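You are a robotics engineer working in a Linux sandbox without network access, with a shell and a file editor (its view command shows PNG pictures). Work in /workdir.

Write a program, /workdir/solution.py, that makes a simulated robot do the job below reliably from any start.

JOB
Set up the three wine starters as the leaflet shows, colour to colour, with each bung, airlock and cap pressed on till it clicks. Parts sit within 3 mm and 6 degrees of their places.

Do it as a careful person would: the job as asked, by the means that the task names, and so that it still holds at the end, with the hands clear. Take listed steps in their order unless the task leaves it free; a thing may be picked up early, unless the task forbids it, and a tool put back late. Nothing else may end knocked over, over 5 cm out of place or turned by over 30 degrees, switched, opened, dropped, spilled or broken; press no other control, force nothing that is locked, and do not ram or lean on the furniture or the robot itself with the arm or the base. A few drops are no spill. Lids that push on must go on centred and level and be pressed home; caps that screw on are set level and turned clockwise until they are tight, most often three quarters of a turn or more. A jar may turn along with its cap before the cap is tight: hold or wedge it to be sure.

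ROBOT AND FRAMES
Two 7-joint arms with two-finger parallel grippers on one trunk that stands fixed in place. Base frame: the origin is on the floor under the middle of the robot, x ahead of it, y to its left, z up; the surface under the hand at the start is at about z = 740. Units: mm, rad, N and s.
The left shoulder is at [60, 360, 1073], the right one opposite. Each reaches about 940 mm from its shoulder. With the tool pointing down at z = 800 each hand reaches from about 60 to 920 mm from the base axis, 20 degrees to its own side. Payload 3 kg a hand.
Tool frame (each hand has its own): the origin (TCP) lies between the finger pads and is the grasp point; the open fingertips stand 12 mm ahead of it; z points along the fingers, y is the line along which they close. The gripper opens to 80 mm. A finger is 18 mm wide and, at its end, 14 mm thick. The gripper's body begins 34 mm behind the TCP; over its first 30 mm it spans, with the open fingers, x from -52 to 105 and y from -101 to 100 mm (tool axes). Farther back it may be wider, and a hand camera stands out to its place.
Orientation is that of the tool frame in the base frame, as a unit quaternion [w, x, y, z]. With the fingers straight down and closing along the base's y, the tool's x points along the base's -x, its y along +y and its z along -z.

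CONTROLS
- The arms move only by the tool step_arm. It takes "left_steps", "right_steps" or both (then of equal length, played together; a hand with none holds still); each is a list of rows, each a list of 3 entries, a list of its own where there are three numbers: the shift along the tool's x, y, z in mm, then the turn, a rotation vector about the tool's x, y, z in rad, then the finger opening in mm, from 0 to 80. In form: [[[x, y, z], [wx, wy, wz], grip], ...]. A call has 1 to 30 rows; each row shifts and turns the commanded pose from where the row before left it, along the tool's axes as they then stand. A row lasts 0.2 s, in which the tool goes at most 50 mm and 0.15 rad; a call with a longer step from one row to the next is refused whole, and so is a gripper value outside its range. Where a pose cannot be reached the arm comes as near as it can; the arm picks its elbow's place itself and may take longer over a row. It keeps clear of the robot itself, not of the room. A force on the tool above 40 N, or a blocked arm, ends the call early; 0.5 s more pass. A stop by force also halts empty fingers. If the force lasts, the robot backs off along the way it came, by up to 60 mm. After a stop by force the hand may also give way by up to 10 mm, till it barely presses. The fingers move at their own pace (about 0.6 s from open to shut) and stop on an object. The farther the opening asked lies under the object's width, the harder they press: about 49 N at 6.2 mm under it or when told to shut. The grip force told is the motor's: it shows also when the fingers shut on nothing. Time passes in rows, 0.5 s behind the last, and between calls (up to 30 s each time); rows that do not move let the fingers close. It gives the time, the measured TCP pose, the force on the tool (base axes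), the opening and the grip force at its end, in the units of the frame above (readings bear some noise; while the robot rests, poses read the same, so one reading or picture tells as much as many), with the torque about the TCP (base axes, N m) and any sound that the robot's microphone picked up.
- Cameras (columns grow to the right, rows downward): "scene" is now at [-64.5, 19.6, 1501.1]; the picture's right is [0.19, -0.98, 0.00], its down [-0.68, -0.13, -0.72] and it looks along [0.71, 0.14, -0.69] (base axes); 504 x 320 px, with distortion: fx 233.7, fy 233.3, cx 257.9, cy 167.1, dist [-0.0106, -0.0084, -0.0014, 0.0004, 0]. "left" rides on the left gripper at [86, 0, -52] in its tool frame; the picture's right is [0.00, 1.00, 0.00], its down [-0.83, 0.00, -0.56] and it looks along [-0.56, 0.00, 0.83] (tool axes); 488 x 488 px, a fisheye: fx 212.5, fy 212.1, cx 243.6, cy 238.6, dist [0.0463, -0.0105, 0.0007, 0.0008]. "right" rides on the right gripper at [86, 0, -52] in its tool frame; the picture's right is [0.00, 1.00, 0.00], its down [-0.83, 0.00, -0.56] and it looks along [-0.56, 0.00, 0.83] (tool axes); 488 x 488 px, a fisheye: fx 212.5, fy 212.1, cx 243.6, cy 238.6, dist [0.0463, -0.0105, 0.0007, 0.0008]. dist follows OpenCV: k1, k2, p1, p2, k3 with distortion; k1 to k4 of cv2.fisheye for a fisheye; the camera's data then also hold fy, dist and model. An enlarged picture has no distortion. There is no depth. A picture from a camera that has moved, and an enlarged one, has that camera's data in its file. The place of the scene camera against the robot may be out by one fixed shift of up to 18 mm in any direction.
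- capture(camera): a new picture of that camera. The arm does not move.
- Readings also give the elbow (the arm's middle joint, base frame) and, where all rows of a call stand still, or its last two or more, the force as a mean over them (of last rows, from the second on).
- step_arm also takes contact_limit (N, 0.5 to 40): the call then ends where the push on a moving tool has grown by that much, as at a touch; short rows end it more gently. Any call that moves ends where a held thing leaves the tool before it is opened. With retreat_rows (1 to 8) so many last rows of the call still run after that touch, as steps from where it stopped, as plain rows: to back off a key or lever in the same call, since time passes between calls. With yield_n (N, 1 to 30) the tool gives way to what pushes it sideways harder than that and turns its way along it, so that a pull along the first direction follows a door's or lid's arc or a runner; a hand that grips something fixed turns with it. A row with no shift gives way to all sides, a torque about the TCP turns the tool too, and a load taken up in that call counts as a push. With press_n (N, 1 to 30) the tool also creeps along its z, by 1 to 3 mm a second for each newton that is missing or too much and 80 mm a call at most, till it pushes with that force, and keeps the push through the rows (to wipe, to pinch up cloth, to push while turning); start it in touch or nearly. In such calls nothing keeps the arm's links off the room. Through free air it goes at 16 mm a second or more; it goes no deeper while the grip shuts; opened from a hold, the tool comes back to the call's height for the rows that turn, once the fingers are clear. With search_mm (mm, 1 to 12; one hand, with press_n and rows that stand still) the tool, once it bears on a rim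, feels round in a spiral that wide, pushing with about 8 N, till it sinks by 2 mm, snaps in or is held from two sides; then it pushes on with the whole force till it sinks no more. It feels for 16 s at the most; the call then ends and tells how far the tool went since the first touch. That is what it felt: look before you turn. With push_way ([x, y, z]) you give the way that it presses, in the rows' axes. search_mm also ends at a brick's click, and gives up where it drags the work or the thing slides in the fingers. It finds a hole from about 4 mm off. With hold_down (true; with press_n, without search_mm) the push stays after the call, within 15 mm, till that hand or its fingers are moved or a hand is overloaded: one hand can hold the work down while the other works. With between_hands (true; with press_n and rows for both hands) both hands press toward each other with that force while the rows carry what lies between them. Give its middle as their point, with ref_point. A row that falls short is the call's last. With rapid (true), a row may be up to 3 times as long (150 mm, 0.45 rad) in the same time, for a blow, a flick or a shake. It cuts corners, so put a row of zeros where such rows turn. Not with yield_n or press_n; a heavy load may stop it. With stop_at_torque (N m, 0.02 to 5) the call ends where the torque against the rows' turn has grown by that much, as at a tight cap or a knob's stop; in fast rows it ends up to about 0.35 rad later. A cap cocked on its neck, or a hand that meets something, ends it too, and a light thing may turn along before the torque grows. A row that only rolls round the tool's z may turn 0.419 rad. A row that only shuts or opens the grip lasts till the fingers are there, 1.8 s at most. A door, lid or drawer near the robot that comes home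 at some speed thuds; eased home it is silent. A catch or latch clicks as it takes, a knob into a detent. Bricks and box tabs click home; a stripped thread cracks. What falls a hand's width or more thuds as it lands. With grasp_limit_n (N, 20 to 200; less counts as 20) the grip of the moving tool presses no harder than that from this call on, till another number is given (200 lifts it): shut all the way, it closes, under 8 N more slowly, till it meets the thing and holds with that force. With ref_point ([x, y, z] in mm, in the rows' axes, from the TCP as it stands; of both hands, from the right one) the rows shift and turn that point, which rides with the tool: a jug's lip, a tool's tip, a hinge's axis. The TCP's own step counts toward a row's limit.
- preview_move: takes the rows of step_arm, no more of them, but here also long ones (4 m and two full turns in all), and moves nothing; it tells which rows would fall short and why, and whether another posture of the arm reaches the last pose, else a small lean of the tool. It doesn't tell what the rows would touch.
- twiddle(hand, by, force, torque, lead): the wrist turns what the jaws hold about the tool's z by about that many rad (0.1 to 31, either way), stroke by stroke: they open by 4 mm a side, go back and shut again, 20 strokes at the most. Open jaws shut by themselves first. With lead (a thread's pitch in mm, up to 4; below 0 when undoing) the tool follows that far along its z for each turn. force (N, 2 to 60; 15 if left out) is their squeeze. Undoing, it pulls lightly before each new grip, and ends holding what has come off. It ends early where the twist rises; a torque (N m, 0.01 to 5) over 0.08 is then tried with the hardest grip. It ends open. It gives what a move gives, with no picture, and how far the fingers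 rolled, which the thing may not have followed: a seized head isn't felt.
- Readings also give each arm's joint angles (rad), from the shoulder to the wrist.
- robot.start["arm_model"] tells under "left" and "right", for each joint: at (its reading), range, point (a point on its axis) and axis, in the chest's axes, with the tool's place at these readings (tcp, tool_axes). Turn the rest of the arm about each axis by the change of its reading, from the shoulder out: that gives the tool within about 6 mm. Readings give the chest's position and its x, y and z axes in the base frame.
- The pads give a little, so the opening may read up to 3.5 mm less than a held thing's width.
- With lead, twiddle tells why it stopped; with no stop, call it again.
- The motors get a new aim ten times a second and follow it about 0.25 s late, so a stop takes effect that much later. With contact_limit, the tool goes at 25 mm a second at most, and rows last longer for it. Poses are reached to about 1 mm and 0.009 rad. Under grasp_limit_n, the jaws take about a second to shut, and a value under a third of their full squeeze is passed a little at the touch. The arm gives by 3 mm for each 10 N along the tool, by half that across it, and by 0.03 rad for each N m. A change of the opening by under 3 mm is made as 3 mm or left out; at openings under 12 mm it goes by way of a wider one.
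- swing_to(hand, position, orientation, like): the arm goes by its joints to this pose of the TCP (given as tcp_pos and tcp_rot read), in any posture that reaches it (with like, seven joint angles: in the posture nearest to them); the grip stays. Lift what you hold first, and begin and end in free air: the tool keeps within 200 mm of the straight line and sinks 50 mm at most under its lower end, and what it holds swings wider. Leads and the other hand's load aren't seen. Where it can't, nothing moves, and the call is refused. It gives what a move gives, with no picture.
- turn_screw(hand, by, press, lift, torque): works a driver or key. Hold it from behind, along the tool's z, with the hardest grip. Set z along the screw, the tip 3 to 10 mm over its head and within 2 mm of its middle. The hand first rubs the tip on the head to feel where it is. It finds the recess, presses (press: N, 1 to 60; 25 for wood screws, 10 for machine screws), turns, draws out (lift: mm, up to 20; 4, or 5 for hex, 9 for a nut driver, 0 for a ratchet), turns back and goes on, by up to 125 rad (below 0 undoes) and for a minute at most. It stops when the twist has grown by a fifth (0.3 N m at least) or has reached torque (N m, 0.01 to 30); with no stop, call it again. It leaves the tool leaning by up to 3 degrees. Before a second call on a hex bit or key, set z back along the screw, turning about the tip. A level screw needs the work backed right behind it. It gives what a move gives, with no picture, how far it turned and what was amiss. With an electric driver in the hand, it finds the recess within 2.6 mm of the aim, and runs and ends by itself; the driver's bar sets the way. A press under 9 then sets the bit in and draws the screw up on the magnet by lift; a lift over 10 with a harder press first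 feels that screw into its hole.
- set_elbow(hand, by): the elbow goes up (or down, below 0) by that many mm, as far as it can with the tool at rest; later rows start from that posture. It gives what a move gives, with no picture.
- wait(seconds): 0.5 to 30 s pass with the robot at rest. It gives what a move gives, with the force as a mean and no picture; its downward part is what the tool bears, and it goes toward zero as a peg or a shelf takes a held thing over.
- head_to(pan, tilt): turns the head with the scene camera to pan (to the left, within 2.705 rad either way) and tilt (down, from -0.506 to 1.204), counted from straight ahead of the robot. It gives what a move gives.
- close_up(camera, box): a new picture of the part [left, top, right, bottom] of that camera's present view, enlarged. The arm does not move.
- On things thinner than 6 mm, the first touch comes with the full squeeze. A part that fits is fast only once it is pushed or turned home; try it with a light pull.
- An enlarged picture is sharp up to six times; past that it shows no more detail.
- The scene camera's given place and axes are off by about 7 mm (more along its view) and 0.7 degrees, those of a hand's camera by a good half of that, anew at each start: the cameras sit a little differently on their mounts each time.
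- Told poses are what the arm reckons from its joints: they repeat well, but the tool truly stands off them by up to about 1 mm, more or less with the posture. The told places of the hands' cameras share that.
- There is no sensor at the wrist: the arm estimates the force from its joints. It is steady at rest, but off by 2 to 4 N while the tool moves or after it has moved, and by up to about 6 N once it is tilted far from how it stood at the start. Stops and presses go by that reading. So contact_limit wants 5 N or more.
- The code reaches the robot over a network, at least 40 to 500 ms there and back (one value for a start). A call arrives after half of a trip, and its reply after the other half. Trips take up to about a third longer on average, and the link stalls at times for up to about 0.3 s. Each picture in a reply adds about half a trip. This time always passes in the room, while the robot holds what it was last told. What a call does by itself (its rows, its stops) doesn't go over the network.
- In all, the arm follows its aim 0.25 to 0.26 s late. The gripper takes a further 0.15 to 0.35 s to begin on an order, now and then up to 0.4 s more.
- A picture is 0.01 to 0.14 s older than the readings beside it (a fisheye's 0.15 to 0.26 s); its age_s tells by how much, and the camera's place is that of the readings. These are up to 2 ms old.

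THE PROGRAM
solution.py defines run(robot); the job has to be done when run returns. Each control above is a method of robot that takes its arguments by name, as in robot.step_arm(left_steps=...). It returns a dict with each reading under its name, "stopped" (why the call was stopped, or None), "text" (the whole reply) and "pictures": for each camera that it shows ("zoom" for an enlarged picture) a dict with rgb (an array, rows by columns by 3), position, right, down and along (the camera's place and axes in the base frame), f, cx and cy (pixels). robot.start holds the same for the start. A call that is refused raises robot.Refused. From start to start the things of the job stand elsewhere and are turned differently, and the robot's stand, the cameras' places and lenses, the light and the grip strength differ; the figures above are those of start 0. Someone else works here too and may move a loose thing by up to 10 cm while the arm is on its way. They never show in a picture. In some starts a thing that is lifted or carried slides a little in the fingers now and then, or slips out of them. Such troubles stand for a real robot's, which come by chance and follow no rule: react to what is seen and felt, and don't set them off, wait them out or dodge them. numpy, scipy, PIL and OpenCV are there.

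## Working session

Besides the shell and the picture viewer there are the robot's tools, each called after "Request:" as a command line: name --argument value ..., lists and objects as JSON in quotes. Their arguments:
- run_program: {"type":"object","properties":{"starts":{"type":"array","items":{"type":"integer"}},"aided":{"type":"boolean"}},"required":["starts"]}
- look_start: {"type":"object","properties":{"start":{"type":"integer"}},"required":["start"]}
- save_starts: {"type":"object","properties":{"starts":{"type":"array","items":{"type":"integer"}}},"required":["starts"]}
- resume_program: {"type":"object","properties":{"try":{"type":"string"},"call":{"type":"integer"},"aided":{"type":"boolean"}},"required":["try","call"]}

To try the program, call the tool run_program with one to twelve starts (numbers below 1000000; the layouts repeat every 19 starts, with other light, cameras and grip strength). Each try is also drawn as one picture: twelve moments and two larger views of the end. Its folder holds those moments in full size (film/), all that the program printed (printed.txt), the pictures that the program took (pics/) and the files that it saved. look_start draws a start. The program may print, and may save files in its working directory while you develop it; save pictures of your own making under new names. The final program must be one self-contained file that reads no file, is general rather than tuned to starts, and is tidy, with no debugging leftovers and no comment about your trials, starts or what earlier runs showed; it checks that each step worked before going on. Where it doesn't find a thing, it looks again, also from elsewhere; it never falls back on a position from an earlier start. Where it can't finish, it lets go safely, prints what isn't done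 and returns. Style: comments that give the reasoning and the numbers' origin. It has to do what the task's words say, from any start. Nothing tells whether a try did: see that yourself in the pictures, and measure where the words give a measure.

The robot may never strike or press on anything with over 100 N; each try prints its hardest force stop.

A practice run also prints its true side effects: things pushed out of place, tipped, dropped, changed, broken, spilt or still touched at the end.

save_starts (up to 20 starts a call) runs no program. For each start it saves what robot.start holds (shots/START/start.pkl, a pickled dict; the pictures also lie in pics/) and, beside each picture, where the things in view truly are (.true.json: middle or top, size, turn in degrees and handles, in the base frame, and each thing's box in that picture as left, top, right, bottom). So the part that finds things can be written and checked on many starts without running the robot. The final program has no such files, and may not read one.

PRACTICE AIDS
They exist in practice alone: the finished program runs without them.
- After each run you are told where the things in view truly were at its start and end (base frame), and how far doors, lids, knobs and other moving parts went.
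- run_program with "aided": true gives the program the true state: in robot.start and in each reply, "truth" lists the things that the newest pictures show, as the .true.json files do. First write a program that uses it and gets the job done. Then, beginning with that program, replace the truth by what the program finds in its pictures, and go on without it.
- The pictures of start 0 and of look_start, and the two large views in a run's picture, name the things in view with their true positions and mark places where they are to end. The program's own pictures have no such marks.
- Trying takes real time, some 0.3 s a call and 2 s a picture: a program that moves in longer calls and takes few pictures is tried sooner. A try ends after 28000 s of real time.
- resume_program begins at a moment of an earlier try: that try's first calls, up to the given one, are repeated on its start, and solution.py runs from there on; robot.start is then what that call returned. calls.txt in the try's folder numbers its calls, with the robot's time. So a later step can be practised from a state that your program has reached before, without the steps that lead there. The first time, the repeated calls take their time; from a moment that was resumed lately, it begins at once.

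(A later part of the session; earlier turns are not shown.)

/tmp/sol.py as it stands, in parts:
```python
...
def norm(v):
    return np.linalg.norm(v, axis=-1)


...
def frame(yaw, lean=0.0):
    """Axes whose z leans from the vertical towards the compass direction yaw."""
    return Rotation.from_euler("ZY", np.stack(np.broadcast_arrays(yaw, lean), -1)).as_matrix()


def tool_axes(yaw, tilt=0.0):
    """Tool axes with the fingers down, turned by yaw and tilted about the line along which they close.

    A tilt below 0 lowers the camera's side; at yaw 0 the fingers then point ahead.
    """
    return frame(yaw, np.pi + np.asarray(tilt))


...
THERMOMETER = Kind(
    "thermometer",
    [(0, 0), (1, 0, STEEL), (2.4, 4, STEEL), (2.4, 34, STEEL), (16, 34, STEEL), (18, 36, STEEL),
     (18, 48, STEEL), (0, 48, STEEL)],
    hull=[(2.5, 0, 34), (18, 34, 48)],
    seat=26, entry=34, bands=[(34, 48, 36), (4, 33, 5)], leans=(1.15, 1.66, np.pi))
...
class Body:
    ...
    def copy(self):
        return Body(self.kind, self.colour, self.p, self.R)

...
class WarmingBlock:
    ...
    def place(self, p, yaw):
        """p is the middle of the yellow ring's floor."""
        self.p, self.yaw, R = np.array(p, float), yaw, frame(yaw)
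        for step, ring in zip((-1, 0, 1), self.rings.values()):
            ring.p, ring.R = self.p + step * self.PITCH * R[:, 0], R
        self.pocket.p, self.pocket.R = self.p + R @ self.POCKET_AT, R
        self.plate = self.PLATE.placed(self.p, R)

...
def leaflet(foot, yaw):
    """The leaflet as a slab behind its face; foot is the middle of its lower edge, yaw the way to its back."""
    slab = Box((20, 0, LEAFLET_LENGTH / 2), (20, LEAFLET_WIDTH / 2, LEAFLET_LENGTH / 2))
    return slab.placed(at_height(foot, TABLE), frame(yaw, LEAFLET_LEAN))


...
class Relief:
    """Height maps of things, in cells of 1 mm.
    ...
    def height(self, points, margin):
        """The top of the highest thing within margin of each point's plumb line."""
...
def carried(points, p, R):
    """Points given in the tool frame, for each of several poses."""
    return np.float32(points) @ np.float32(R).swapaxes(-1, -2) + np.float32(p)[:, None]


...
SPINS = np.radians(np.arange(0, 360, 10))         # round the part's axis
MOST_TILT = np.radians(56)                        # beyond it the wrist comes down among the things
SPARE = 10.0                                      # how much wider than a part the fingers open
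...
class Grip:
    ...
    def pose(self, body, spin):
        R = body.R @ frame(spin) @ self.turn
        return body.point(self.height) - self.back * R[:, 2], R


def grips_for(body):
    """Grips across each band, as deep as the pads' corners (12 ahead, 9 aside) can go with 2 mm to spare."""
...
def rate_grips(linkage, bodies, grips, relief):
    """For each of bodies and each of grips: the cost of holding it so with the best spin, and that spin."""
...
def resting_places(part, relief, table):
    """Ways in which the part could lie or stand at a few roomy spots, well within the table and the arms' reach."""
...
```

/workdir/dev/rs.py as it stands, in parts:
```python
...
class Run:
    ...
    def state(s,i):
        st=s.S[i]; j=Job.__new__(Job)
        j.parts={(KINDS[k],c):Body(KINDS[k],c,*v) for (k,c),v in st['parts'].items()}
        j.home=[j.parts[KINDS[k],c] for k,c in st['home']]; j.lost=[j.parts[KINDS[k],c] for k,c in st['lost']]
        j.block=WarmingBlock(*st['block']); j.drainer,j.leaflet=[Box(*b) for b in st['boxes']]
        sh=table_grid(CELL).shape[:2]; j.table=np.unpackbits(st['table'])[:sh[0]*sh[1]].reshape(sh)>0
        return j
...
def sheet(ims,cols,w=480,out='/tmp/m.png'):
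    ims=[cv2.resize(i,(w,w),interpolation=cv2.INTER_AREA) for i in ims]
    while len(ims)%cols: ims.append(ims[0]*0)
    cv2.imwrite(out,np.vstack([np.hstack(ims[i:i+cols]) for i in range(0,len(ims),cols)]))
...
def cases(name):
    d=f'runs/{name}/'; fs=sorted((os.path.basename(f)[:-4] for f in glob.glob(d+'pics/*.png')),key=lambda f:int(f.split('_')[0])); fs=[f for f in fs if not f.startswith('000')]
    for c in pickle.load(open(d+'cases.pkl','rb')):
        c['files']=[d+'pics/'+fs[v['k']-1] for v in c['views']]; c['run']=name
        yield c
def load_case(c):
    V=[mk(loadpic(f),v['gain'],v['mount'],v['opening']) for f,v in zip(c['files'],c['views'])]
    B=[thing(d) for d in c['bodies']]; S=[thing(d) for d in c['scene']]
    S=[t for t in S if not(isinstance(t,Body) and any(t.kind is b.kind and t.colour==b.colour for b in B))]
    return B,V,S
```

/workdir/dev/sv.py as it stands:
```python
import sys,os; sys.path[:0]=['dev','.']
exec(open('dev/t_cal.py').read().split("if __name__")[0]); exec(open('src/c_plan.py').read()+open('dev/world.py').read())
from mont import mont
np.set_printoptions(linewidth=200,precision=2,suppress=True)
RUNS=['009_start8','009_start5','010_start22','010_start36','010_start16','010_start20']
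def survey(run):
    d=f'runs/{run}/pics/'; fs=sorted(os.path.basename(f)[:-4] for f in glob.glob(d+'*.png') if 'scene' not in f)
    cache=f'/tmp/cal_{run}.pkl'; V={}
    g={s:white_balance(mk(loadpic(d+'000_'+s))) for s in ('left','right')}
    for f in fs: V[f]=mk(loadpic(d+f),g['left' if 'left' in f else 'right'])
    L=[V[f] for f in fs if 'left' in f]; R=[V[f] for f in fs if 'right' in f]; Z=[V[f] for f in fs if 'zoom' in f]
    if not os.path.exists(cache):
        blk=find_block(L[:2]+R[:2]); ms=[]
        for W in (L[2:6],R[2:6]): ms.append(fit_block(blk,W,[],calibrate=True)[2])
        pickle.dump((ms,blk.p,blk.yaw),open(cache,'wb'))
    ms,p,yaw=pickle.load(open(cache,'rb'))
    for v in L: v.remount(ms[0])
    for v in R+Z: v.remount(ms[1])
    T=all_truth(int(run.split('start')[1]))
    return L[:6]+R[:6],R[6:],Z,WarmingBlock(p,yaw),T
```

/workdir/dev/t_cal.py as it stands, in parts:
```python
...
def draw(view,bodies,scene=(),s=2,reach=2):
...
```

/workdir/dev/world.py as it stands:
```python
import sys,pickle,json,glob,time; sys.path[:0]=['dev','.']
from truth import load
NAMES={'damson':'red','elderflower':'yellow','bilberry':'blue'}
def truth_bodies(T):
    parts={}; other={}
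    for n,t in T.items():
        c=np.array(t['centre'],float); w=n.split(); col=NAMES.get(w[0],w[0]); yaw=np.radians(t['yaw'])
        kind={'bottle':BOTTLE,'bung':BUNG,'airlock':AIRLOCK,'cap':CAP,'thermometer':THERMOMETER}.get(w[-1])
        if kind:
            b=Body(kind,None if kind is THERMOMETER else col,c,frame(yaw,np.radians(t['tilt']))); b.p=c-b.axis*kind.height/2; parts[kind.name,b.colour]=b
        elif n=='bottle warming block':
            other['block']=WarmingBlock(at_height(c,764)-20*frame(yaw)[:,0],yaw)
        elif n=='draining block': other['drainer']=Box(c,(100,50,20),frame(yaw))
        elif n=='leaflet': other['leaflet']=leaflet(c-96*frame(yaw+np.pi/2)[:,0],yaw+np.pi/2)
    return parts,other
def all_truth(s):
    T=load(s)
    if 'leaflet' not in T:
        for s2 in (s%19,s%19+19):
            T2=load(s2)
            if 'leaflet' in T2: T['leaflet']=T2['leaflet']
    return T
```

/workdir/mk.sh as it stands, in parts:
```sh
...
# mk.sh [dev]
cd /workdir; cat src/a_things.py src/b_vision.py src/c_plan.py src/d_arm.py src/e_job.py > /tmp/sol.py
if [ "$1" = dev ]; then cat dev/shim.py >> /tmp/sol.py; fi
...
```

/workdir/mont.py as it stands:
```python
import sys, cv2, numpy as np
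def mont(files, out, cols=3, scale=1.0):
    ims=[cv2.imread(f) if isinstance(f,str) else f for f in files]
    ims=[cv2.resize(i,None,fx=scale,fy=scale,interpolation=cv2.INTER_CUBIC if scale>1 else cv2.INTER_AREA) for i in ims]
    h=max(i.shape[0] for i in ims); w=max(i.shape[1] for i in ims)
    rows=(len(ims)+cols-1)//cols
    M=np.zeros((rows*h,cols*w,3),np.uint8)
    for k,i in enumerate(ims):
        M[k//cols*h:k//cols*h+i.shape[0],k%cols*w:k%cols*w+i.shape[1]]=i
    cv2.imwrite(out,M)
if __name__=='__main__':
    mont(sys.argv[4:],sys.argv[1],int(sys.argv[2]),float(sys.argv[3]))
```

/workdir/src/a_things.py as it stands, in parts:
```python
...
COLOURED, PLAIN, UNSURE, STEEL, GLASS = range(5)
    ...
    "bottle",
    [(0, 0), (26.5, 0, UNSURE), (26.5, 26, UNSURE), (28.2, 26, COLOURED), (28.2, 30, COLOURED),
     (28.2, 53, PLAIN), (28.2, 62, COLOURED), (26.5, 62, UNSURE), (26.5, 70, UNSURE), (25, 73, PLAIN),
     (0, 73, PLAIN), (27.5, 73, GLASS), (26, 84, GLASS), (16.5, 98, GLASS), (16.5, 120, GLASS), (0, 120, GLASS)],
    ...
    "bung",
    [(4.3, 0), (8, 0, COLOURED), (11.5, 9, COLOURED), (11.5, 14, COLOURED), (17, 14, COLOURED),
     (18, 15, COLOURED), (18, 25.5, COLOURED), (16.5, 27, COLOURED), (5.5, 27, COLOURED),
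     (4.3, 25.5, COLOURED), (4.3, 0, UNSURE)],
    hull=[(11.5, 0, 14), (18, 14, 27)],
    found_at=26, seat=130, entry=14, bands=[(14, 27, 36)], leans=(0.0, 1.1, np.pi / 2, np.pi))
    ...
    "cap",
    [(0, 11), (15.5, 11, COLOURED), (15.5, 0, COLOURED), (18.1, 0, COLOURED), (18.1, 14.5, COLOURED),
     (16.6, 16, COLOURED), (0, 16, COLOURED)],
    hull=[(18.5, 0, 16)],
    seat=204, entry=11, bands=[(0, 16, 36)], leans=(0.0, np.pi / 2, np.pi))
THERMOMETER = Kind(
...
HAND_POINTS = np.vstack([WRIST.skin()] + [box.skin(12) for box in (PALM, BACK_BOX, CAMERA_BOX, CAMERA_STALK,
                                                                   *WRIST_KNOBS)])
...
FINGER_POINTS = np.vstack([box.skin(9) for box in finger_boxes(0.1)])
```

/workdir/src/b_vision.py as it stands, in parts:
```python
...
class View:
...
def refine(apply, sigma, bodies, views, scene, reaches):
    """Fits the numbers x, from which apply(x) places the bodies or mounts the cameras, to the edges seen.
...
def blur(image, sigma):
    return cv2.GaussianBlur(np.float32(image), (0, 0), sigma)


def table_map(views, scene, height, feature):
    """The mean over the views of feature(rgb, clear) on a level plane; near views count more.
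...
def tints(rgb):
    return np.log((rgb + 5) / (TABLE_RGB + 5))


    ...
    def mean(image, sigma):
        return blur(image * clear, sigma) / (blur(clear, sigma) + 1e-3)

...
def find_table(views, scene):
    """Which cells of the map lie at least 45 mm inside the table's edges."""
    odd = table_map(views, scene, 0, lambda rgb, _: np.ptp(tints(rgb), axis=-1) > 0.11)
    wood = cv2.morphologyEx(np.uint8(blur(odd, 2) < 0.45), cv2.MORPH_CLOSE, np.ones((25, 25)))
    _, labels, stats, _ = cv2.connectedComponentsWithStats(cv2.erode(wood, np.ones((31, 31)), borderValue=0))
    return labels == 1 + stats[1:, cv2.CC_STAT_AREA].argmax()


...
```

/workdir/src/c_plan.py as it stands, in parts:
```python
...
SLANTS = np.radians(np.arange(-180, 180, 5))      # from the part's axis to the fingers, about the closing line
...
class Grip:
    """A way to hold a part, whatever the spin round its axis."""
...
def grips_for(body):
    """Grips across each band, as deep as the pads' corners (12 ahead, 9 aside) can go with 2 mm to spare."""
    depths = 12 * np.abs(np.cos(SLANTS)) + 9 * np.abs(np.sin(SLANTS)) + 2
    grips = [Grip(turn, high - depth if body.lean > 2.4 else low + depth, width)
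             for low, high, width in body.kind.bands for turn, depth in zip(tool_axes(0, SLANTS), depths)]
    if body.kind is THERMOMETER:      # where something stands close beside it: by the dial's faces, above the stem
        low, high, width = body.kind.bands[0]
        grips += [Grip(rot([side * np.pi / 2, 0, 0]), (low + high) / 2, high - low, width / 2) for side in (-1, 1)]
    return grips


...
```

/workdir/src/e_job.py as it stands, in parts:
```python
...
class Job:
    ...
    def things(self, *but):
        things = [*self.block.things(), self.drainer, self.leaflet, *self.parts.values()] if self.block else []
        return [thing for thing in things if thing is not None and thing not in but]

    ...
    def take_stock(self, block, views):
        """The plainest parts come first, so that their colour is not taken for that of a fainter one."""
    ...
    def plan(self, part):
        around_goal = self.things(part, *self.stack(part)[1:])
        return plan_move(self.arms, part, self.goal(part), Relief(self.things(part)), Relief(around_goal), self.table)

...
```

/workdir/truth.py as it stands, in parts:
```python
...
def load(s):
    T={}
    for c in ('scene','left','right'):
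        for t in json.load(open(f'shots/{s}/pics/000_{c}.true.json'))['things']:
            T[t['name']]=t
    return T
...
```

```bash
cd /workdir; grep -h WRONG runs/018*/log.txt | cut -c1-100; sed -n '/===== red cap/,/===== yellow/p' runs/018_start8/log.txt | grep -v "is_there.*True" | cut -c1-135; sed -n '/===== thermo/,$p' runs/018_start5/log.txt | cut -c1-135;  sed -n '/===== thermo/,$p' runs/018_start8/log.txt | tail -5 | cut -c1-135
```

```text
  71  135.7     is_there blue bottle 0.23 False WRONG
 170  315.8     is_there red airlock 0.01 False WRONG
 189  347.1     is_there yellow airlock 0.06 False WRONG
 211  382.4     is_there blue airlock 0.01 False WRONG
 144  235.3     is_there blue bung 0.6 True WRONG
 147  236.8     is_there blue bung 0.6 True WRONG
 176  283.4     is_there red airlock 0.01 False WRONG
 195  310.2     is_there yellow airlock 0.04 False WRONG
 214  336.4     is_there blue airlock 0.01 False WRONG
 241  374.3     is_there red cap 0.33 True WRONG
 214  336.4 ===== red cap
 214  336.4 plan 0.46 left slant 20 h 16.4 w 36 spins [160. 210.] to [715. 188. 944.] 0.0 cpu 0.6
 219  346.9     fit red cap [ 1. 93.] moved [ 1.2 -0.5  0. ] 0.0
 222  351.6     fit red cap [ 0.84 95.  ] moved [ 1.6 -0.2  0. ] 0.0
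 223  353.4 taken [377.4 234.  748. ] lean 0.0 err [0.4 0.  0. ] tilt 0 age 0 w 36.1
 227  358.6     fit red cap [ 0.51 83.  ] moved [2.6 0.4 0.2] 0.3
 227  358.6     fit_block 0.77 193 moved [-0.  1.  0.]
 227  358.6     fit red airlock [ 0.94 72.  ] moved [-0.3 -0.3  0. ] 0.0
 228  360.0 aimed [715.4 186.1 982.6] lean 0.1 err [2.4 0.1 0.6] tilt 1 age 0 goal [714.3 188.5 944. ]
 229  362.3    [step_arm lim=6.0] stop=the force on the tool ch heard=None F=[0.7, 2.5, 1.3] z=969.2 w=36.1
 230  363.6    [step_arm lim=6.0] stop=the force on the tool ch heard=None F=[1.1, 2.4, 1.5] z=969.0 w=36.1
 231  365.1    [step_arm lim=10.0] stop=the force on the tool ch heard=None F=[1.1, 1.6, -0.1] z=969.0 w=36.1
 231  365.1 lowered False [715.  188.4 961.7] lean 0.1 err [3.  0.4 0.7] tilt 1 age 0 over 9.7
 234  366.4     fit red cap [ 0.55 85.  ] moved [0.6 0.  0.4] 0.8
 234  366.4     fit_block 0.79 187 moved [ 0.1 -0.1  0. ]
 234  366.4     fit red airlock [ 0.94 72.  ] moved [-0.6  0.2  0. ] 0.0
 235  367.8 aimed [714.7 186.9 983. ] lean 0.4 err [ 3.7 -0.1  1. ] tilt 1 age 0 goal [714.1 188.9 944. ]
 236  370.2    [step_arm lim=6.0] stop=the force on the tool ch heard=None F=[1.2, 0.1, 0.7] z=969.4 w=36.1
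 237  371.5    [step_arm lim=6.0] stop=the force on the tool ch heard=None F=[0.8, 0.7, -0.1] z=969.1 w=36.1
 238  372.9    [step_arm lim=10.0] stop=the force on the tool ch heard=None F=[1.1, 0.2, 0.9] z=968.2 w=36.1
 238  372.9 lowered False [715.  187.7 961.4] lean 0.4 err [3.  0.7 0.4] tilt 3 age 0 over 9.4
 241  374.3     fit red cap [ 0.55 86.  ] moved [0.1 0.1 0.5] 0.2
 241  374.3     fit_block 0.82 181 moved [-0.3 -0.2  0. ]
 241  374.3     fit red airlock [ 0.94 72.  ] moved [-0.6  0.5  0. ] 0.0
 242  375.7 aimed [714.9 186.6 983.4] lean 0.1 err [3.9 0.6 1.4] tilt 3 age 0 goal [713.8 188.9 944. ]
 243  378.0    [step_arm lim=6.0] stop=the force on the tool ch heard=None F=[0.3, 2.1, 0.5] z=969.5 w=36.1
 244  379.4    [step_arm lim=6.0] stop=the force on the tool ch heard=None F=[0.7, 1.8, 0.6] z=969.1 w=36.1
 245  380.8    [step_arm lim=10.0] stop=the force on the tool ch heard=None F=[0.4, 1.9, 0.2] z=968.3 w=36.1
 245  380.8 lowered False [714.3 187.6 962. ] lean 0.3 err [3.3 0.6 1. ] tilt 6 age 0 over 10.0
 246  382.2 put TROUBLE the red cap did not go into its place
 250  391.6    [step_arm lim=6.0] stop=the force on the tool ch heard=None F=[0.2, 0.8, 0.6] z=757.2 w=35.8
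 250  391.6 lowered True [378.3 233.  750.9] lean 0.3 err [ 2.3 -2.   0.9] tilt 6 age 0 over 2.9
 251  392.8 plan 0.46 left slant 20 h 16.4 w 36 spins [160. 210.] to [714. 189. 944.] 0.0 cpu 0.6
 255  397.7     fit red cap [ 0. 95.] moved [0. 0. 0.] 0.0
 255  397.7     is_there red cap -0.0 False 
 255  397.7 take TROUBLE the red cap is not where it was
 266  422.6     fit red cap [  0. 191.] moved [0. 0. 0.] 0.0
 266  422.6     fit red cap [  0. 191.] moved [0. 0. 0.] 0.0
 266  422.6     fit red cap [  0. 191.] moved [0. 0. 0.] 0.0
 266  422.6     fit red cap [  0. 193.] moved [0. 0. 0.] 0.0
 266  422.6     fit red cap [  0. 188.] moved [0. 0. 0.] 0.0
 266  422.6     is_there red cap 0.05 False 
 274  440.5     fit red cap [  1. 194.] moved [0.7 0.1 0. ] 0.0
 274  440.5     fit red cap [  0.99 190.  ] moved [ 0.3 -0.4  0. ] 0.0
 274  440.5     fit red cap [  0.45 190.  ] moved [-0.5  0.7  0. ] 4.8
 274  440.5     fit red cap [  0.43 190.  ] moved [-0.3  0.7  0. ] 2.0
 274  440.5     fit red cap [  0.43 189.  ] moved [ 0.5 -1.1  0. ] 2.1
 274  440.5 located red cap [398.7 327.1 748. ] lean 0.0 err [-1.3  1.1  0. ] tilt 0 age 0 cpu 2
 274  440.5 plan 0.77 left slant 20 h 16.4 w 36 spins [340. 210.] to [714. 189. 944.] 0.0 cpu 0.5
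 277  450.0    swing right from [0.469, -0.791, -0.744, 2.552, -0.52, 1.271, 0.065] to [-0.394, -0.571, 0.0, 2.583, 0.007, 1.129, -0.39
 282  455.4     fit red cap [ 0.98 94.  ] moved [0.7 1.3 0. ] 0.0
 285  460.0     fit red cap [ 0.98 95.  ] moved [-1.   0.4  0. ] 0.0
 286  461.9 taken [399.6 328.9 748. ] lean 0.0 err [-0.4  0.9  0. ] tilt 0 age 0 w 35.6
 290  468.9     fit red cap [ 0.83 78.  ] moved [ 0.8 -0.8  0.2] 1.2
 290  468.9     fit_block 0.82 198 moved [1.5 1.8 0. ]
 290  468.9     fit red airlock [ 0.97 63.  ] moved [-2.  -1.5  0. ] 0.0
 291  470.2 aimed [715.  187.4 981.7] lean 0.2 err [ 2.   0.4 -0.3] tilt 1 age 0 goal [714.1 189.3 944. ]
 292  472.9    [step_arm lim=6.0] stop=the force on the tool ch heard=None F=[1.5, 0.0, 1.6] z=960.5 w=35.6
 292  472.9 lowered True [714.9 188.1 953.7] lean 0.2 err [ 1.9  0.1 -0.3] tilt 1 age 0 over 1.7
 293  475.6    [step_arm lim=24.0] stop=the force on the tool ch heard=snap F=[2.0, -0.4, 4.1] z=959.3 w=35.6
 293  475.6 pressed True [715.3 188.  952.5] lean 0.6 err [2.3 0.  0.5] tilt 0 age 0
 297  478.1     fit red cap [ 0.92 86.  ] moved [0.7 0.4 0. ] 0.0
 297  478.1 put [714.1 189.3 952. ] lean 0.0 err [0.1 1.3 0. ] tilt 0 age 0
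 297  478.1 installed red cap cpu 5
 297  478.1 ===== yellow cap
 269  479.6 ===== thermometer
 277  495.2     fit thermometer [  0.92 395.  ] moved [ 0.6 -0.2  0. ] 0.0
 277  495.2     fit thermometer [  0.72 172.  ] moved [-0.2 -0.8 -0.1] 1.2
 277  495.2     fit thermometer [  0.69 231.  ] moved [ 0.8 -0.6 -0.4] 1.7
 277  495.2     fit thermometer [  0.69 232.  ] moved [-0.5 -0.5 -0.3] 1.2
 277  495.2     fit thermometer [  0.68 209.  ] moved [ 0.5 -0.8 -0. ] 1.8
 277  495.2     is_there thermometer 0.53 True 
 277  495.2 located thermometer [ 536.6 -250.2  764. ] lean 180.0 err [-0.4  1.8  0. ] tilt 180 age 0 cpu 1
 277  495.2 plan 7.74 right slant 125 h 16.7 w 5 spins [10.  0.] to [650. -50. 762.] 1.66 cpu 1.6
 283  510.1     fit thermometer [ 0.98 97.  ] moved [ 0.2 -0.9  0. ] 0.0
 283  510.1     is_there thermometer 0.58 True 
 286  515.8     fit thermometer [ 0.86 79.  ] moved [-0.3 -0.2  0. ] 0.0
 286  515.8     is_there thermometer 0.41 True 
 287  517.7 taken [ 536.8 -251.2  764. ] lean 180.0 err [-0.2 -0.2  0. ] tilt 179 age 0 w 4.8
 292  528.6     fit thermometer [ 0.91 82.  ] moved [-0.4  1.2 -0.5] 0.5
 292  528.6     is_there thermometer 0.33 True 
 293  530.6 aimed [648.8 -26.5 795.2] lean 95.0 err [-0.2  1.5 -0.8] tilt 95 age 0 goal [650.  -50.  762.2]
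 294  534.1    [step_arm lim=6.0] stop=the force on the tool ch heard=None F=[0.4, -0.2, 0.1] z=759.2 w=4.4
 294  534.1 lowered True [650.4 -26.  758.6] lean 94.8 err [-0.6  1.  -0.4] tilt 95 age 0 over -1.6
 296  537.0 put [650.  -26.1 760.1] lean 95.1 err [-7.   1.9  2.1] tilt 92 age 0
 296  537.0 plan 3.45 left slant 55 h 50.3 w 36 spins [  0. 220.] to [509. 276. 766.] 0.0 cpu 0.2
 298  542.0    swing right from [-0.312, 0.374, 0.817, 1.765, 0.239, 0.902, -1.253] to [0.384, 0.278, 0.023, 1.738, 0.552, 0.991, -1.43
 304  554.9     fit thermometer [  0.74 214.  ] moved [-0.4 -1.2  0.1] 8.4
 304  554.9     is_there thermometer 0.08 False 
 304  554.9 take TROUBLE the thermometer is not where it was
 314  578.4     fit thermometer [  0.79 451.  ] moved [-0.1 -0.3 -0.4] 1.4
 314  578.4     fit thermometer [  0.74 410.  ] moved [ 0.6 -0.3 -0.2] 3.8
 314  578.4     fit thermometer [  0.74 456.  ] moved [ 0.6  0.  -0.7] 3.8
 314  578.4     fit thermometer [  0.63 304.  ] moved [ 0.4 -0.8 -0. ] 1.5
 314  578.4     fit thermometer [  0.62 297.  ] moved [-0.8  0.6 -0.1] 3.2
 314  578.4     is_there thermometer 0.35 True 
 314  578.4 located thermometer [657.  -29.7 759.6] lean 93.7 err [ 0.  -1.7  1.6] tilt 92 age 0 cpu 1
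 314  578.4 plan 3.25 left slant 55 h 50.3 w 36 spins [  0. 220.] to [509. 276. 766.] 0.0 cpu 0.2
 320  592.9     fit thermometer [  0.87 213.  ] moved [-1.1  1.5 -0.5] 2.5
 320  592.9     is_there thermometer 0.35 True 
 323  599.0     fit thermometer [  0.94 212.  ] moved [ 0.3 -0.3 -0.1] 0.4
 323  599.0     is_there thermometer 0.47 True 
 324  601.3 taken [655.7 -28.2 759.1] lean 91.9 err [-0.3 -0.2  1.1] tilt 92 age 0 w 34.0
 329  615.1     fit thermometer [  0.77 204.  ] moved [-0.9 -2.3 -0.6] 0.7
 329  615.1     is_there thermometer 0.31 True 
 329  615.1     fit_block 0.85 136 moved [-1.  -1.2  0. ]
 329  615.1     fit pocket [  0.9 128. ] moved [0.9 0.3 0. ] 0.0
 330  617.2 aimed [511.3 272.8 843.5] lean 0.4 err [-0.7 -2.2 -0.5] tilt 1 age 0 goal [509.6 275.  766. ]
 331  621.4    [step_arm lim=6.0] stop=the force on the tool ch heard=None F=[-0.7, -0.7, 0.3] z=816.6 w=34.0
 331  621.4 lowered True [510.1 273.5 789.6] lean 0.5 err [ 0.1 -1.5 -0.4] tilt 0 age 0 over -0.4
 335  624.4     fit thermometer [  0.91 150.  ] moved [0.6 0.6 0. ] 0.0
 335  624.4     is_there thermometer 0.46 True 
 335  624.4 put [509.6 275.  790. ] lean 0.0 err [-0.4  0.   0. ] tilt 0 age 0
 335  624.4 installed thermometer cpu 5
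 344  552.0     fit thermometer [  0.65 260.  ] moved [ 0.5  0.5 -0.1] 0.9
 344  552.0     is_there thermometer 0.56 True 
 344  552.0 located thermometer [ 685.2 -107.1  751.1] lean 64.4 err [0.2 0.9 0.1] tilt 65 age 0 cpu 1
 344  552.0 plan inf cpu 0.9
 344  552.0 install TROUBLE no grip reaches the thermometer
```

```bash
cd /workdir && cat > dev/t1.py <<'E'
exec(open('dev/rs.py').read())
ims=[]
for name,ns in (('018_start8',(227,290,176)),('018_start5',None)):
    for c in cases(name):
        k=c['bodies'][0][0]
        if c['what']=='is' and ((ns and c['n'] in ns) or (not ns and 'aim' in c['by'] and k in('cap','airlock') and c['bodies'][0][1]!='blue') or (not ns and c['n']==71)):
            B,V,S=load_case(c); ex=[t for t in S if isinstance(t,Body) and t.colour==B[0].colour and t.kind.seat>100 and t.p[2]>850 and 'aim' in c['by']]
            ims.append(draw(V[0],B+ex,S,s=1)); print(name,c['n'],B[0],(B[0].middle-c['truth']['centre']).round(1))
sheet(ims,4,488)
E
python3 dev/t1.py
```

```text
018_start8 176 red airlock [0.1 2.4 0. ]
018_start8 227 red cap [1.9 3.1 0.9]
018_start8 290 red cap [0.7 2.4 0.6]
018_start5 71 blue bottle [-0.3  0.5  0. ]
018_start5 163 red airlock [ 0.8  1.  -0.9]
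018_start5 182 yellow airlock [ 0.1  1.5 -1.5]
018_start5 223 red cap [ 0.6  2.5 -0.6]
018_start5 242 yellow cap [-0.1  0.5 -1.2]
```

View /tmp/m.png

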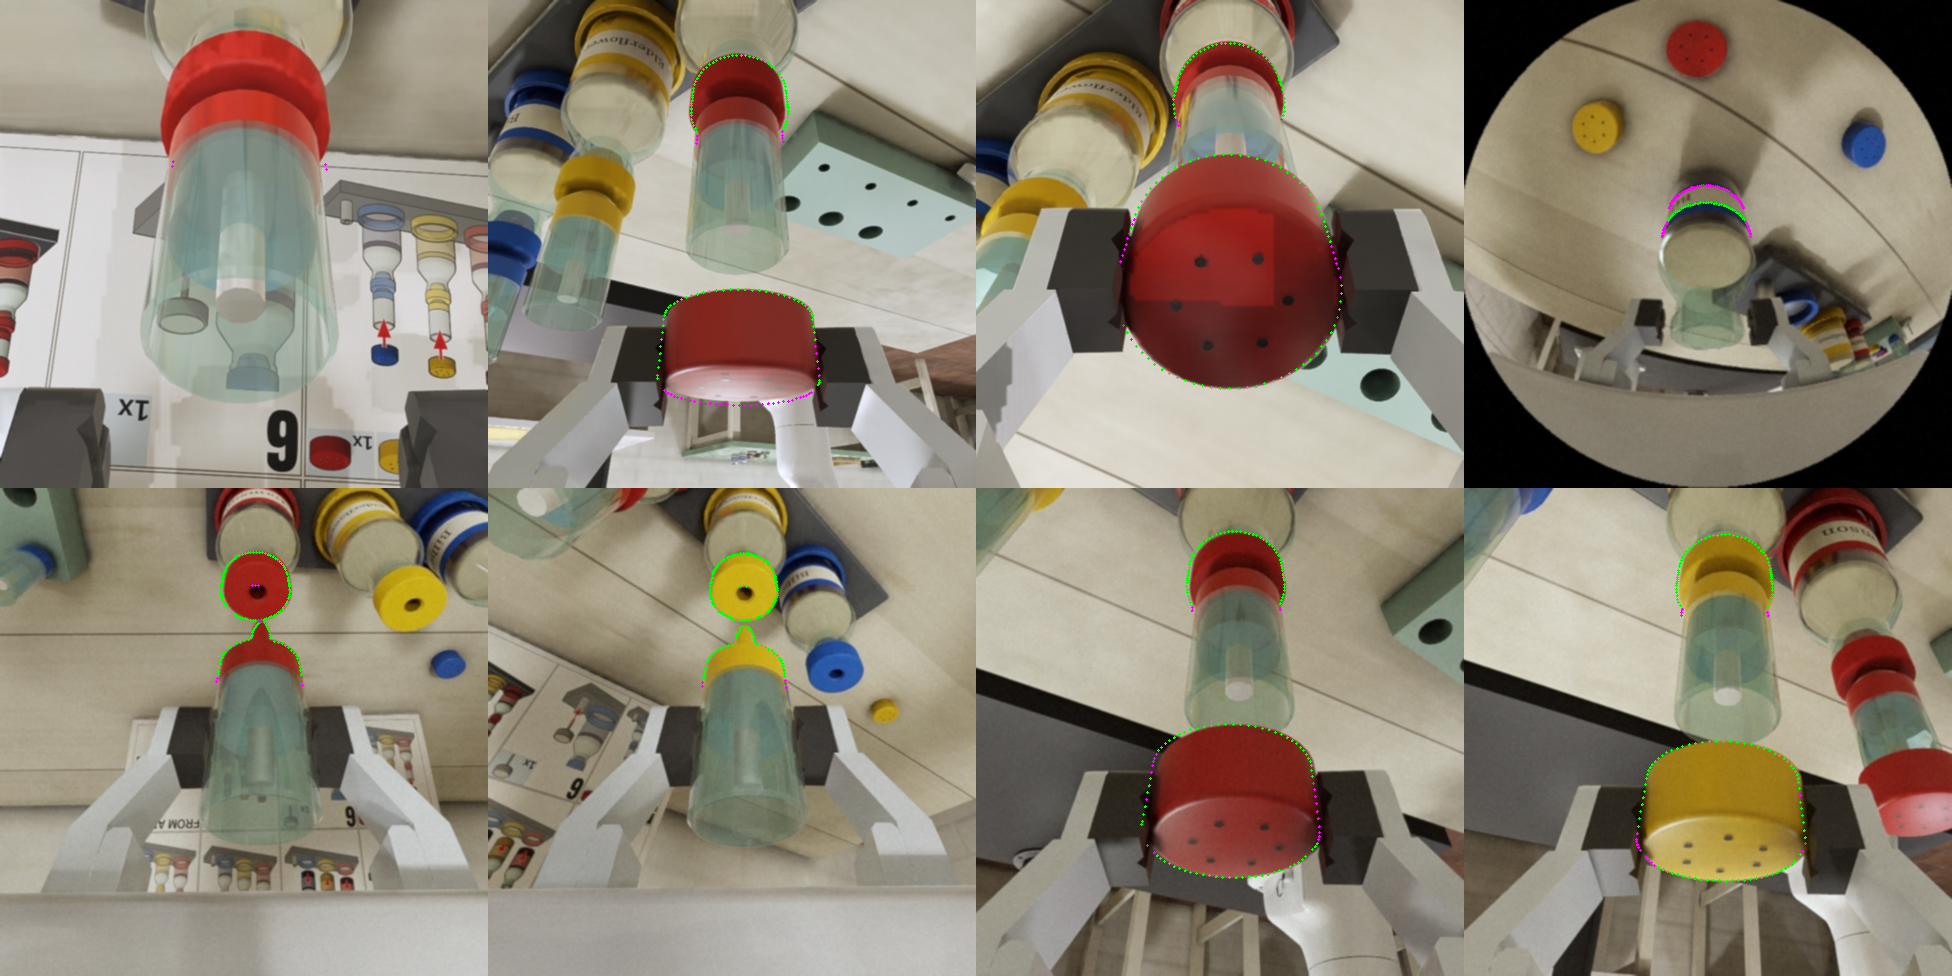

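```bash
cd /workdir && cat > dev/t2.py <<'E'
exec(open('dev/rs.py').read())
from collections import defaultdict
res=defaultdict(list)
for name in sys.argv[1:]:
    for c in cases(name):
        if c['what']!='is' or 'zoom' not in c['files'][0]: continue
        B,V,S=load_case(c); b=B[0]
        if not c['truth'] or norm(b.middle-c['truth']['centre'])>4: continue
        by=next(x for x in c['by'] if x in('take','aim','put','locate'))
        if by in('aim',): continue
        p0=b.p.copy()
        def apply(x):
            b.p=p0+[x[0],x[1],0]; b.stretch=np.array([1+x[2],1+x[2],1+x[3]])
        sh,n=refine(apply,[2,2,.05,.1],[b],V,S,(2,1.5,1.2,1.2))
        if n>40: res[b.kind.name,by].append((b.stretch[0]*b.kind.radius,b.stretch[2],sh))
for k,v in sorted(res.items()): print(k,len(v),'r',np.round([x[0] for x in v],2),'axial',np.round(np.median([x[1] for x in v]),3),'share',np.round(np.mean([x[2] for x in v]),2))
E
python3 dev/t2.py 018_start5 018_start8; cat > dev/t1.py <<'E'
exec(open('dev/rs.py').read())
r=Run('018_start8'); j=r.state(-1); rb=type('R',(),{})(); rb.start=pickle.load(open("shots/8/start.pkl",'rb')); j.arms=Job(rb).arms
th=j.parts[THERMOMETER,None]; print(th.p,th.lean,th.yaw,j.table.mean(),j.leaflet.middle)
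rel=Relief(j.things(th)); pl=resting_places(th,rel,j.table); print(len(pl),{tuple(b.p[:2]) for b in pl})
for a in j.arms:
    g=grips_for(th); c,s=rate_grips(a.linkage,[th],g,rel); print(a.side,np.isfinite(c).sum(),c.min())
print(np.abs((th.R@frame(SPINS))[:,2,1]).min(), th.R)
E
python3 dev/t1.py
```

```text
('bottle', 'put') 6 r [28.47 28.24 28.48 28.5  28.35 28.53] axial 1.011 share 0.81
('bottle', 'take') 6 r [28.42 28.36 28.38 28.45 28.4  28.53] axial 1.001 share 0.59
('bung', 'put') 6 r [17.62 17.72 17.62 17.7  17.74 17.56] axial 1.049 share 0.99
('bung', 'take') 6 r [17.67 17.73 17.7  17.7  17.83 17.93] axial 1.035 share 0.98
('cap', 'locate') 1 r [18.47] axial 1.026 share 1.0
('cap', 'put') 6 r [18.6  18.62 18.53 18.59 18.61 18.47] axial 1.02 share 0.96
('cap', 'take') 7 r [18.48 18.54 18.37 18.57 18.52 18.56 18.4 ] axial 1.021 share 0.94
('thermometer', 'locate') 3 r [17.66 17.74 17.95] axial 0.975 share 0.89
('thermometer', 'put') 1 r [17.98] axial 0.991 share 0.94
('thermometer', 'take') 2 r [17.86 17.7 ] axial 0.989 share 0.97
[ 706.75 -108.87  740.77] 1.124423906404738 3.0589400936662745 0.7312301930279458 [899.88 115.06 863.34]
120 {(np.float64(710.0), np.float64(-260.0)), (np.float64(410.0), np.float64(-50.0)), (np.float64(440.0), np.float64(-200.0)), (np.float64(710.0), np.float64(-410.0)), (np.float64(560.0), np.float64(-290.0))}
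left 0 inf
right 0 inf
0.0 [[-0.43 -0.08 -0.9 ]
 [ 0.04 -1.    0.07]
 [-0.9   0.    0.43]]
```

```bash
cd /workdir && python3 - <<'E'
s=open('src/a_things.py').read()
s=s.replace('''(28.2, 26, COLOURED), (28.2, 30, COLOURED),
     (28.2, 53, PLAIN), (28.2, 62, COLOURED)''','''(28.4, 26, COLOURED), (28.4, 30, COLOURED),
     (28.4, 53, PLAIN), (28.4, 62, COLOURED)''')
s=s.replace('''(17, 14, COLOURED),
     (18, 15, COLOURED), (18, 25.5, COLOURED), (16.5, 27, COLOURED)''','''(17, 14, COLOURED),
     (17.7, 14.7, COLOURED), (17.7, 26, COLOURED), (16.7, 27, COLOURED)''').replace("hull=[(11.5, 0, 14), (18, 14, 27)]","hull=[(11.5, 0, 14), (17.7, 14, 27)]")
s=s.replace('''(18.1, 0, COLOURED), (18.1, 14.5, COLOURED),
     (16.6, 16, COLOURED)''','''(18.5, 0, COLOURED), (18.5, 14.5, COLOURED),
     (17, 16, COLOURED)''').replace("bands=[(0, 16, 36)]","bands=[(0, 16, 37)]")
open('src/a_things.py','w').write(s)
E
cat >> dev/t1.py <<'E'
print(j.drainer.middle,j.drainer.R[:,0])
a=j.arms[1]
for g in grips_for(th):
  for spin in (0,np.pi):
    p,R=g.pose(th,spin)
    if R[2,2]<-np.cos(MOST_TILT) and abs(R[2,1])<.05 and g.width==36:
        f=carried(FINGER_POINTS+(g.width+SPARE)/2*np.sign(FINGER_POINTS)*[0,1,0],p[None],R[None])[0]; h=carried(HAND_POINTS,p[None],R[None])[0]
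        if spin==0: print(round(np.degrees(np.arcsin(R[0,2]))),p.round(),(f[:,2]-rel.height(f,1)).min().round(1),f[(f[:,2]-rel.height(f,1)).argmin()].round(),(h[:,2]-rel.height(h,3)).min().round(1))
E
python3 dev/t1.py | tail -24
```

```text
[598.34 -31.63 760.  ] [ 0.06 -1.   -0.  ]
-55 [ 662. -105.  762.] -31.9 [ 655. -128.  748.] -27.3
-50 [ 662. -105.  762.] -25.6 [ 651. -127.  754.] -19.3
-45 [ 663. -105.  762.] -26.7 [ 653. -128.  753.] -11.1
-40 [ 664. -105.  761.] -27.7 [ 654. -128.  752.] -2.6
-35 [ 665. -105.  761.] -23.5 [652. -81. 757.] 6.0
-30 [ 665. -105.  761.] -25.1 [ 650. -127.  755.] 14.6
-25 [ 666. -106.  760.] -26.7 [ 651. -127.  753.] 23.3
-21 [ 665. -105.  761.] -27.4 [ 651. -127.  753.] 20.2
-16 [ 665. -105.  761.] -28.1 [ 651. -127.  752.] 19.7
-11 [ 664. -105.  761.] -28.7 [ 651. -127.  751.] 16.8
-6 [ 663. -105.  762.] -29.3 [ 651. -127.  751.] 16.6
-1 [ 662. -105.  762.] -29.9 [ 652. -127.  750.] 16.1
4 [ 662. -105.  762.] -30.4 [ 652. -127.  750.] 14.5
9 [ 662. -105.  762.] -30.8 [ 653. -128.  749.] 12.4
14 [ 661. -105.  763.] -31.2 [ 654. -128.  749.] 10.1
19 [ 661. -105.  763.] -31.6 [ 655. -128.  748.] 6.6
24 [ 661. -105.  763.] -25.8 [ 653. -128.  754.] 0.9
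29 [ 661. -105.  763.] -26.3 [ 654. -128.  754.] -4.9
34 [ 661. -105.  763.] -26.7 [ 655. -128.  753.] -10.9
39 [ 661. -105.  763.] -22.0 [ 652. -127.  758.] -17.0
44 [ 661. -105.  763.] -22.8 [ 652. -127.  757.] -23.2
49 [ 662. -105.  762.] -23.6 [ 653. -128.  756.] -29.3
54 [ 662. -105.  762.] -24.5 [ 654. -128.  756.] -35.4
```

```bash
cd /workdir && python3 - <<'E'
s=open('src/c_plan.py').read()
s=s.replace('''    if body.kind is THERMOMETER:      # where something stands close beside it: by the dial's faces, above the stem
        low, high, width = body.kind.bands[0]
''','''    if body.kind is THERMOMETER:
        # Where something stands close to it: with the pads past the dial on the stem's side, or on the dial's faces.
        low, high, width = body.kind.bands[0]
        grips += [Grip(turn, height, width) for turn in tool_axes(0, SLANTS) for height in (low + 2, low + 7)]
''')
open('src/c_plan.py','w').write(s)
E
cat > dev/t1.py <<'E'
exec(open('dev/rs.py').read())
r=Run('018_start8'); j=r.state(-1); rb=type('R',(),{})(); rb.start=pickle.load(open("shots/8/start.pkl",'rb')); j.arms=Job(rb).arms
th=j.parts[THERMOMETER,None]; m=j.plan(th); print(m.cost,m.grip.height,m.place.p,m.place.lean)
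exec(open('dev/sv.py').read().split('RUNS=')[1].split('\n',1)[1])
ims=[]
for run in ['010_start16','010_start22','010_start36']:
    V,X,Z,blk,T=survey(run); r=type('R',(),{})(); r.start=pickle.load(open(f"shots/{run.split('start')[1]}/start.pkl",'rb'))
    j=Job(r); j.take_stock(blk,V); th=j.parts[THERMOMETER,None]
    sc=blur(table_map(V,j.things(th),16,steeliness),2); im=np.uint8(np.clip(np.dstack([sc*4000+60*~j.table,sc*4000,sc*4000]),0,255))[::-1,::-1]
    t=np.array(T['dial thermometer']['centre']); print(th.p,t); im=im.copy(); cv2.circle(im,(int(im.shape[1]-1-(t[1]+800)/3),int(im.shape[0]-1-(t[0]-200)/3)),14,(0,255,0)); ims.append(im)
cv2.imwrite('/tmp/m.png',np.hstack(ims))
E
python3 dev/t1.py
```

```text
3.684661043094434 36 [507.79 292.73 766.  ] 0.0
[245. 397. 788.] [ 636. -550.  758.]
[764. -44. 788.] [759. -57. 758.]
[584.  19. 788.] [602.  13. 758.]
```

View /tmp/m.png

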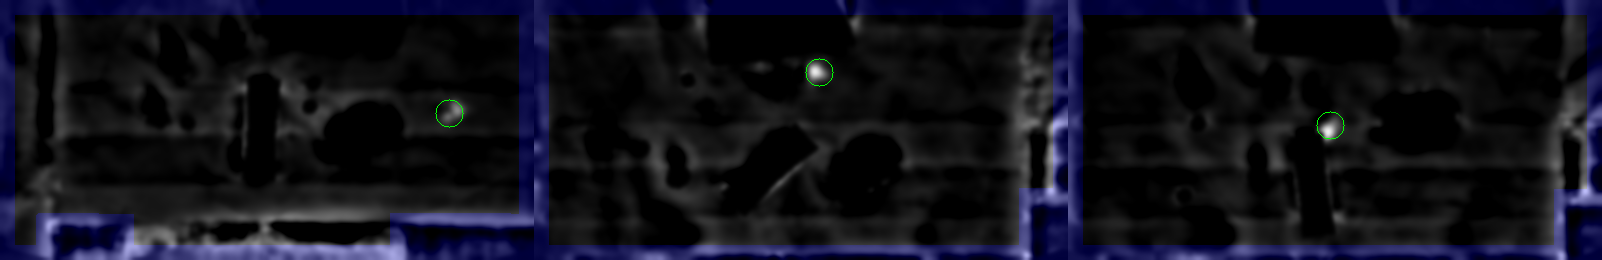

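```bash
cd /workdir && python3 - <<'E'
s=open('src/b_vision.py').read()
s=s.replace('''    odd = table_map(views, scene, 0, lambda rgb, _: np.ptp(tints(rgb), axis=-1) > 0.11)
''','''    def not_wood(rgb, clear):
        tint = tints(rgb)
        return (np.ptp(tint, axis=-1) > 0.11) | (tint.mean(-1) < np.median(tint[clear > 0]) - 0.5)

    odd = table_map(views, scene, 0, not_wood)
''')
open('src/b_vision.py','w').write(s)
E
sed -i "s/for run in \['010_start16','010_start22','010_start36'\]/for run in ['010_start16','010_start22','010_start36','010_start20','009_start8','009_start5']/; s/np.hstack(ims))/np.vstack([np.hstack(ims[:3]),np.hstack(ims[3:])]))/" dev/t1.py; python3 dev/t1.py
```

```text
3.684661043094434 36 [507.79 292.73 766.  ] 0.0
[ 647. -572.  788.] [ 636. -550.  758.]
[764. -44. 788.] [759. -57. 758.]
[584.  19. 788.] [602.  13. 758.]
[446. -44. 788.] [449. -49. 764.]
[ 671. -107.  788.] [ 685. -108.  751.]
[ 542. -248.  788.] [ 537. -252.  764.]
```

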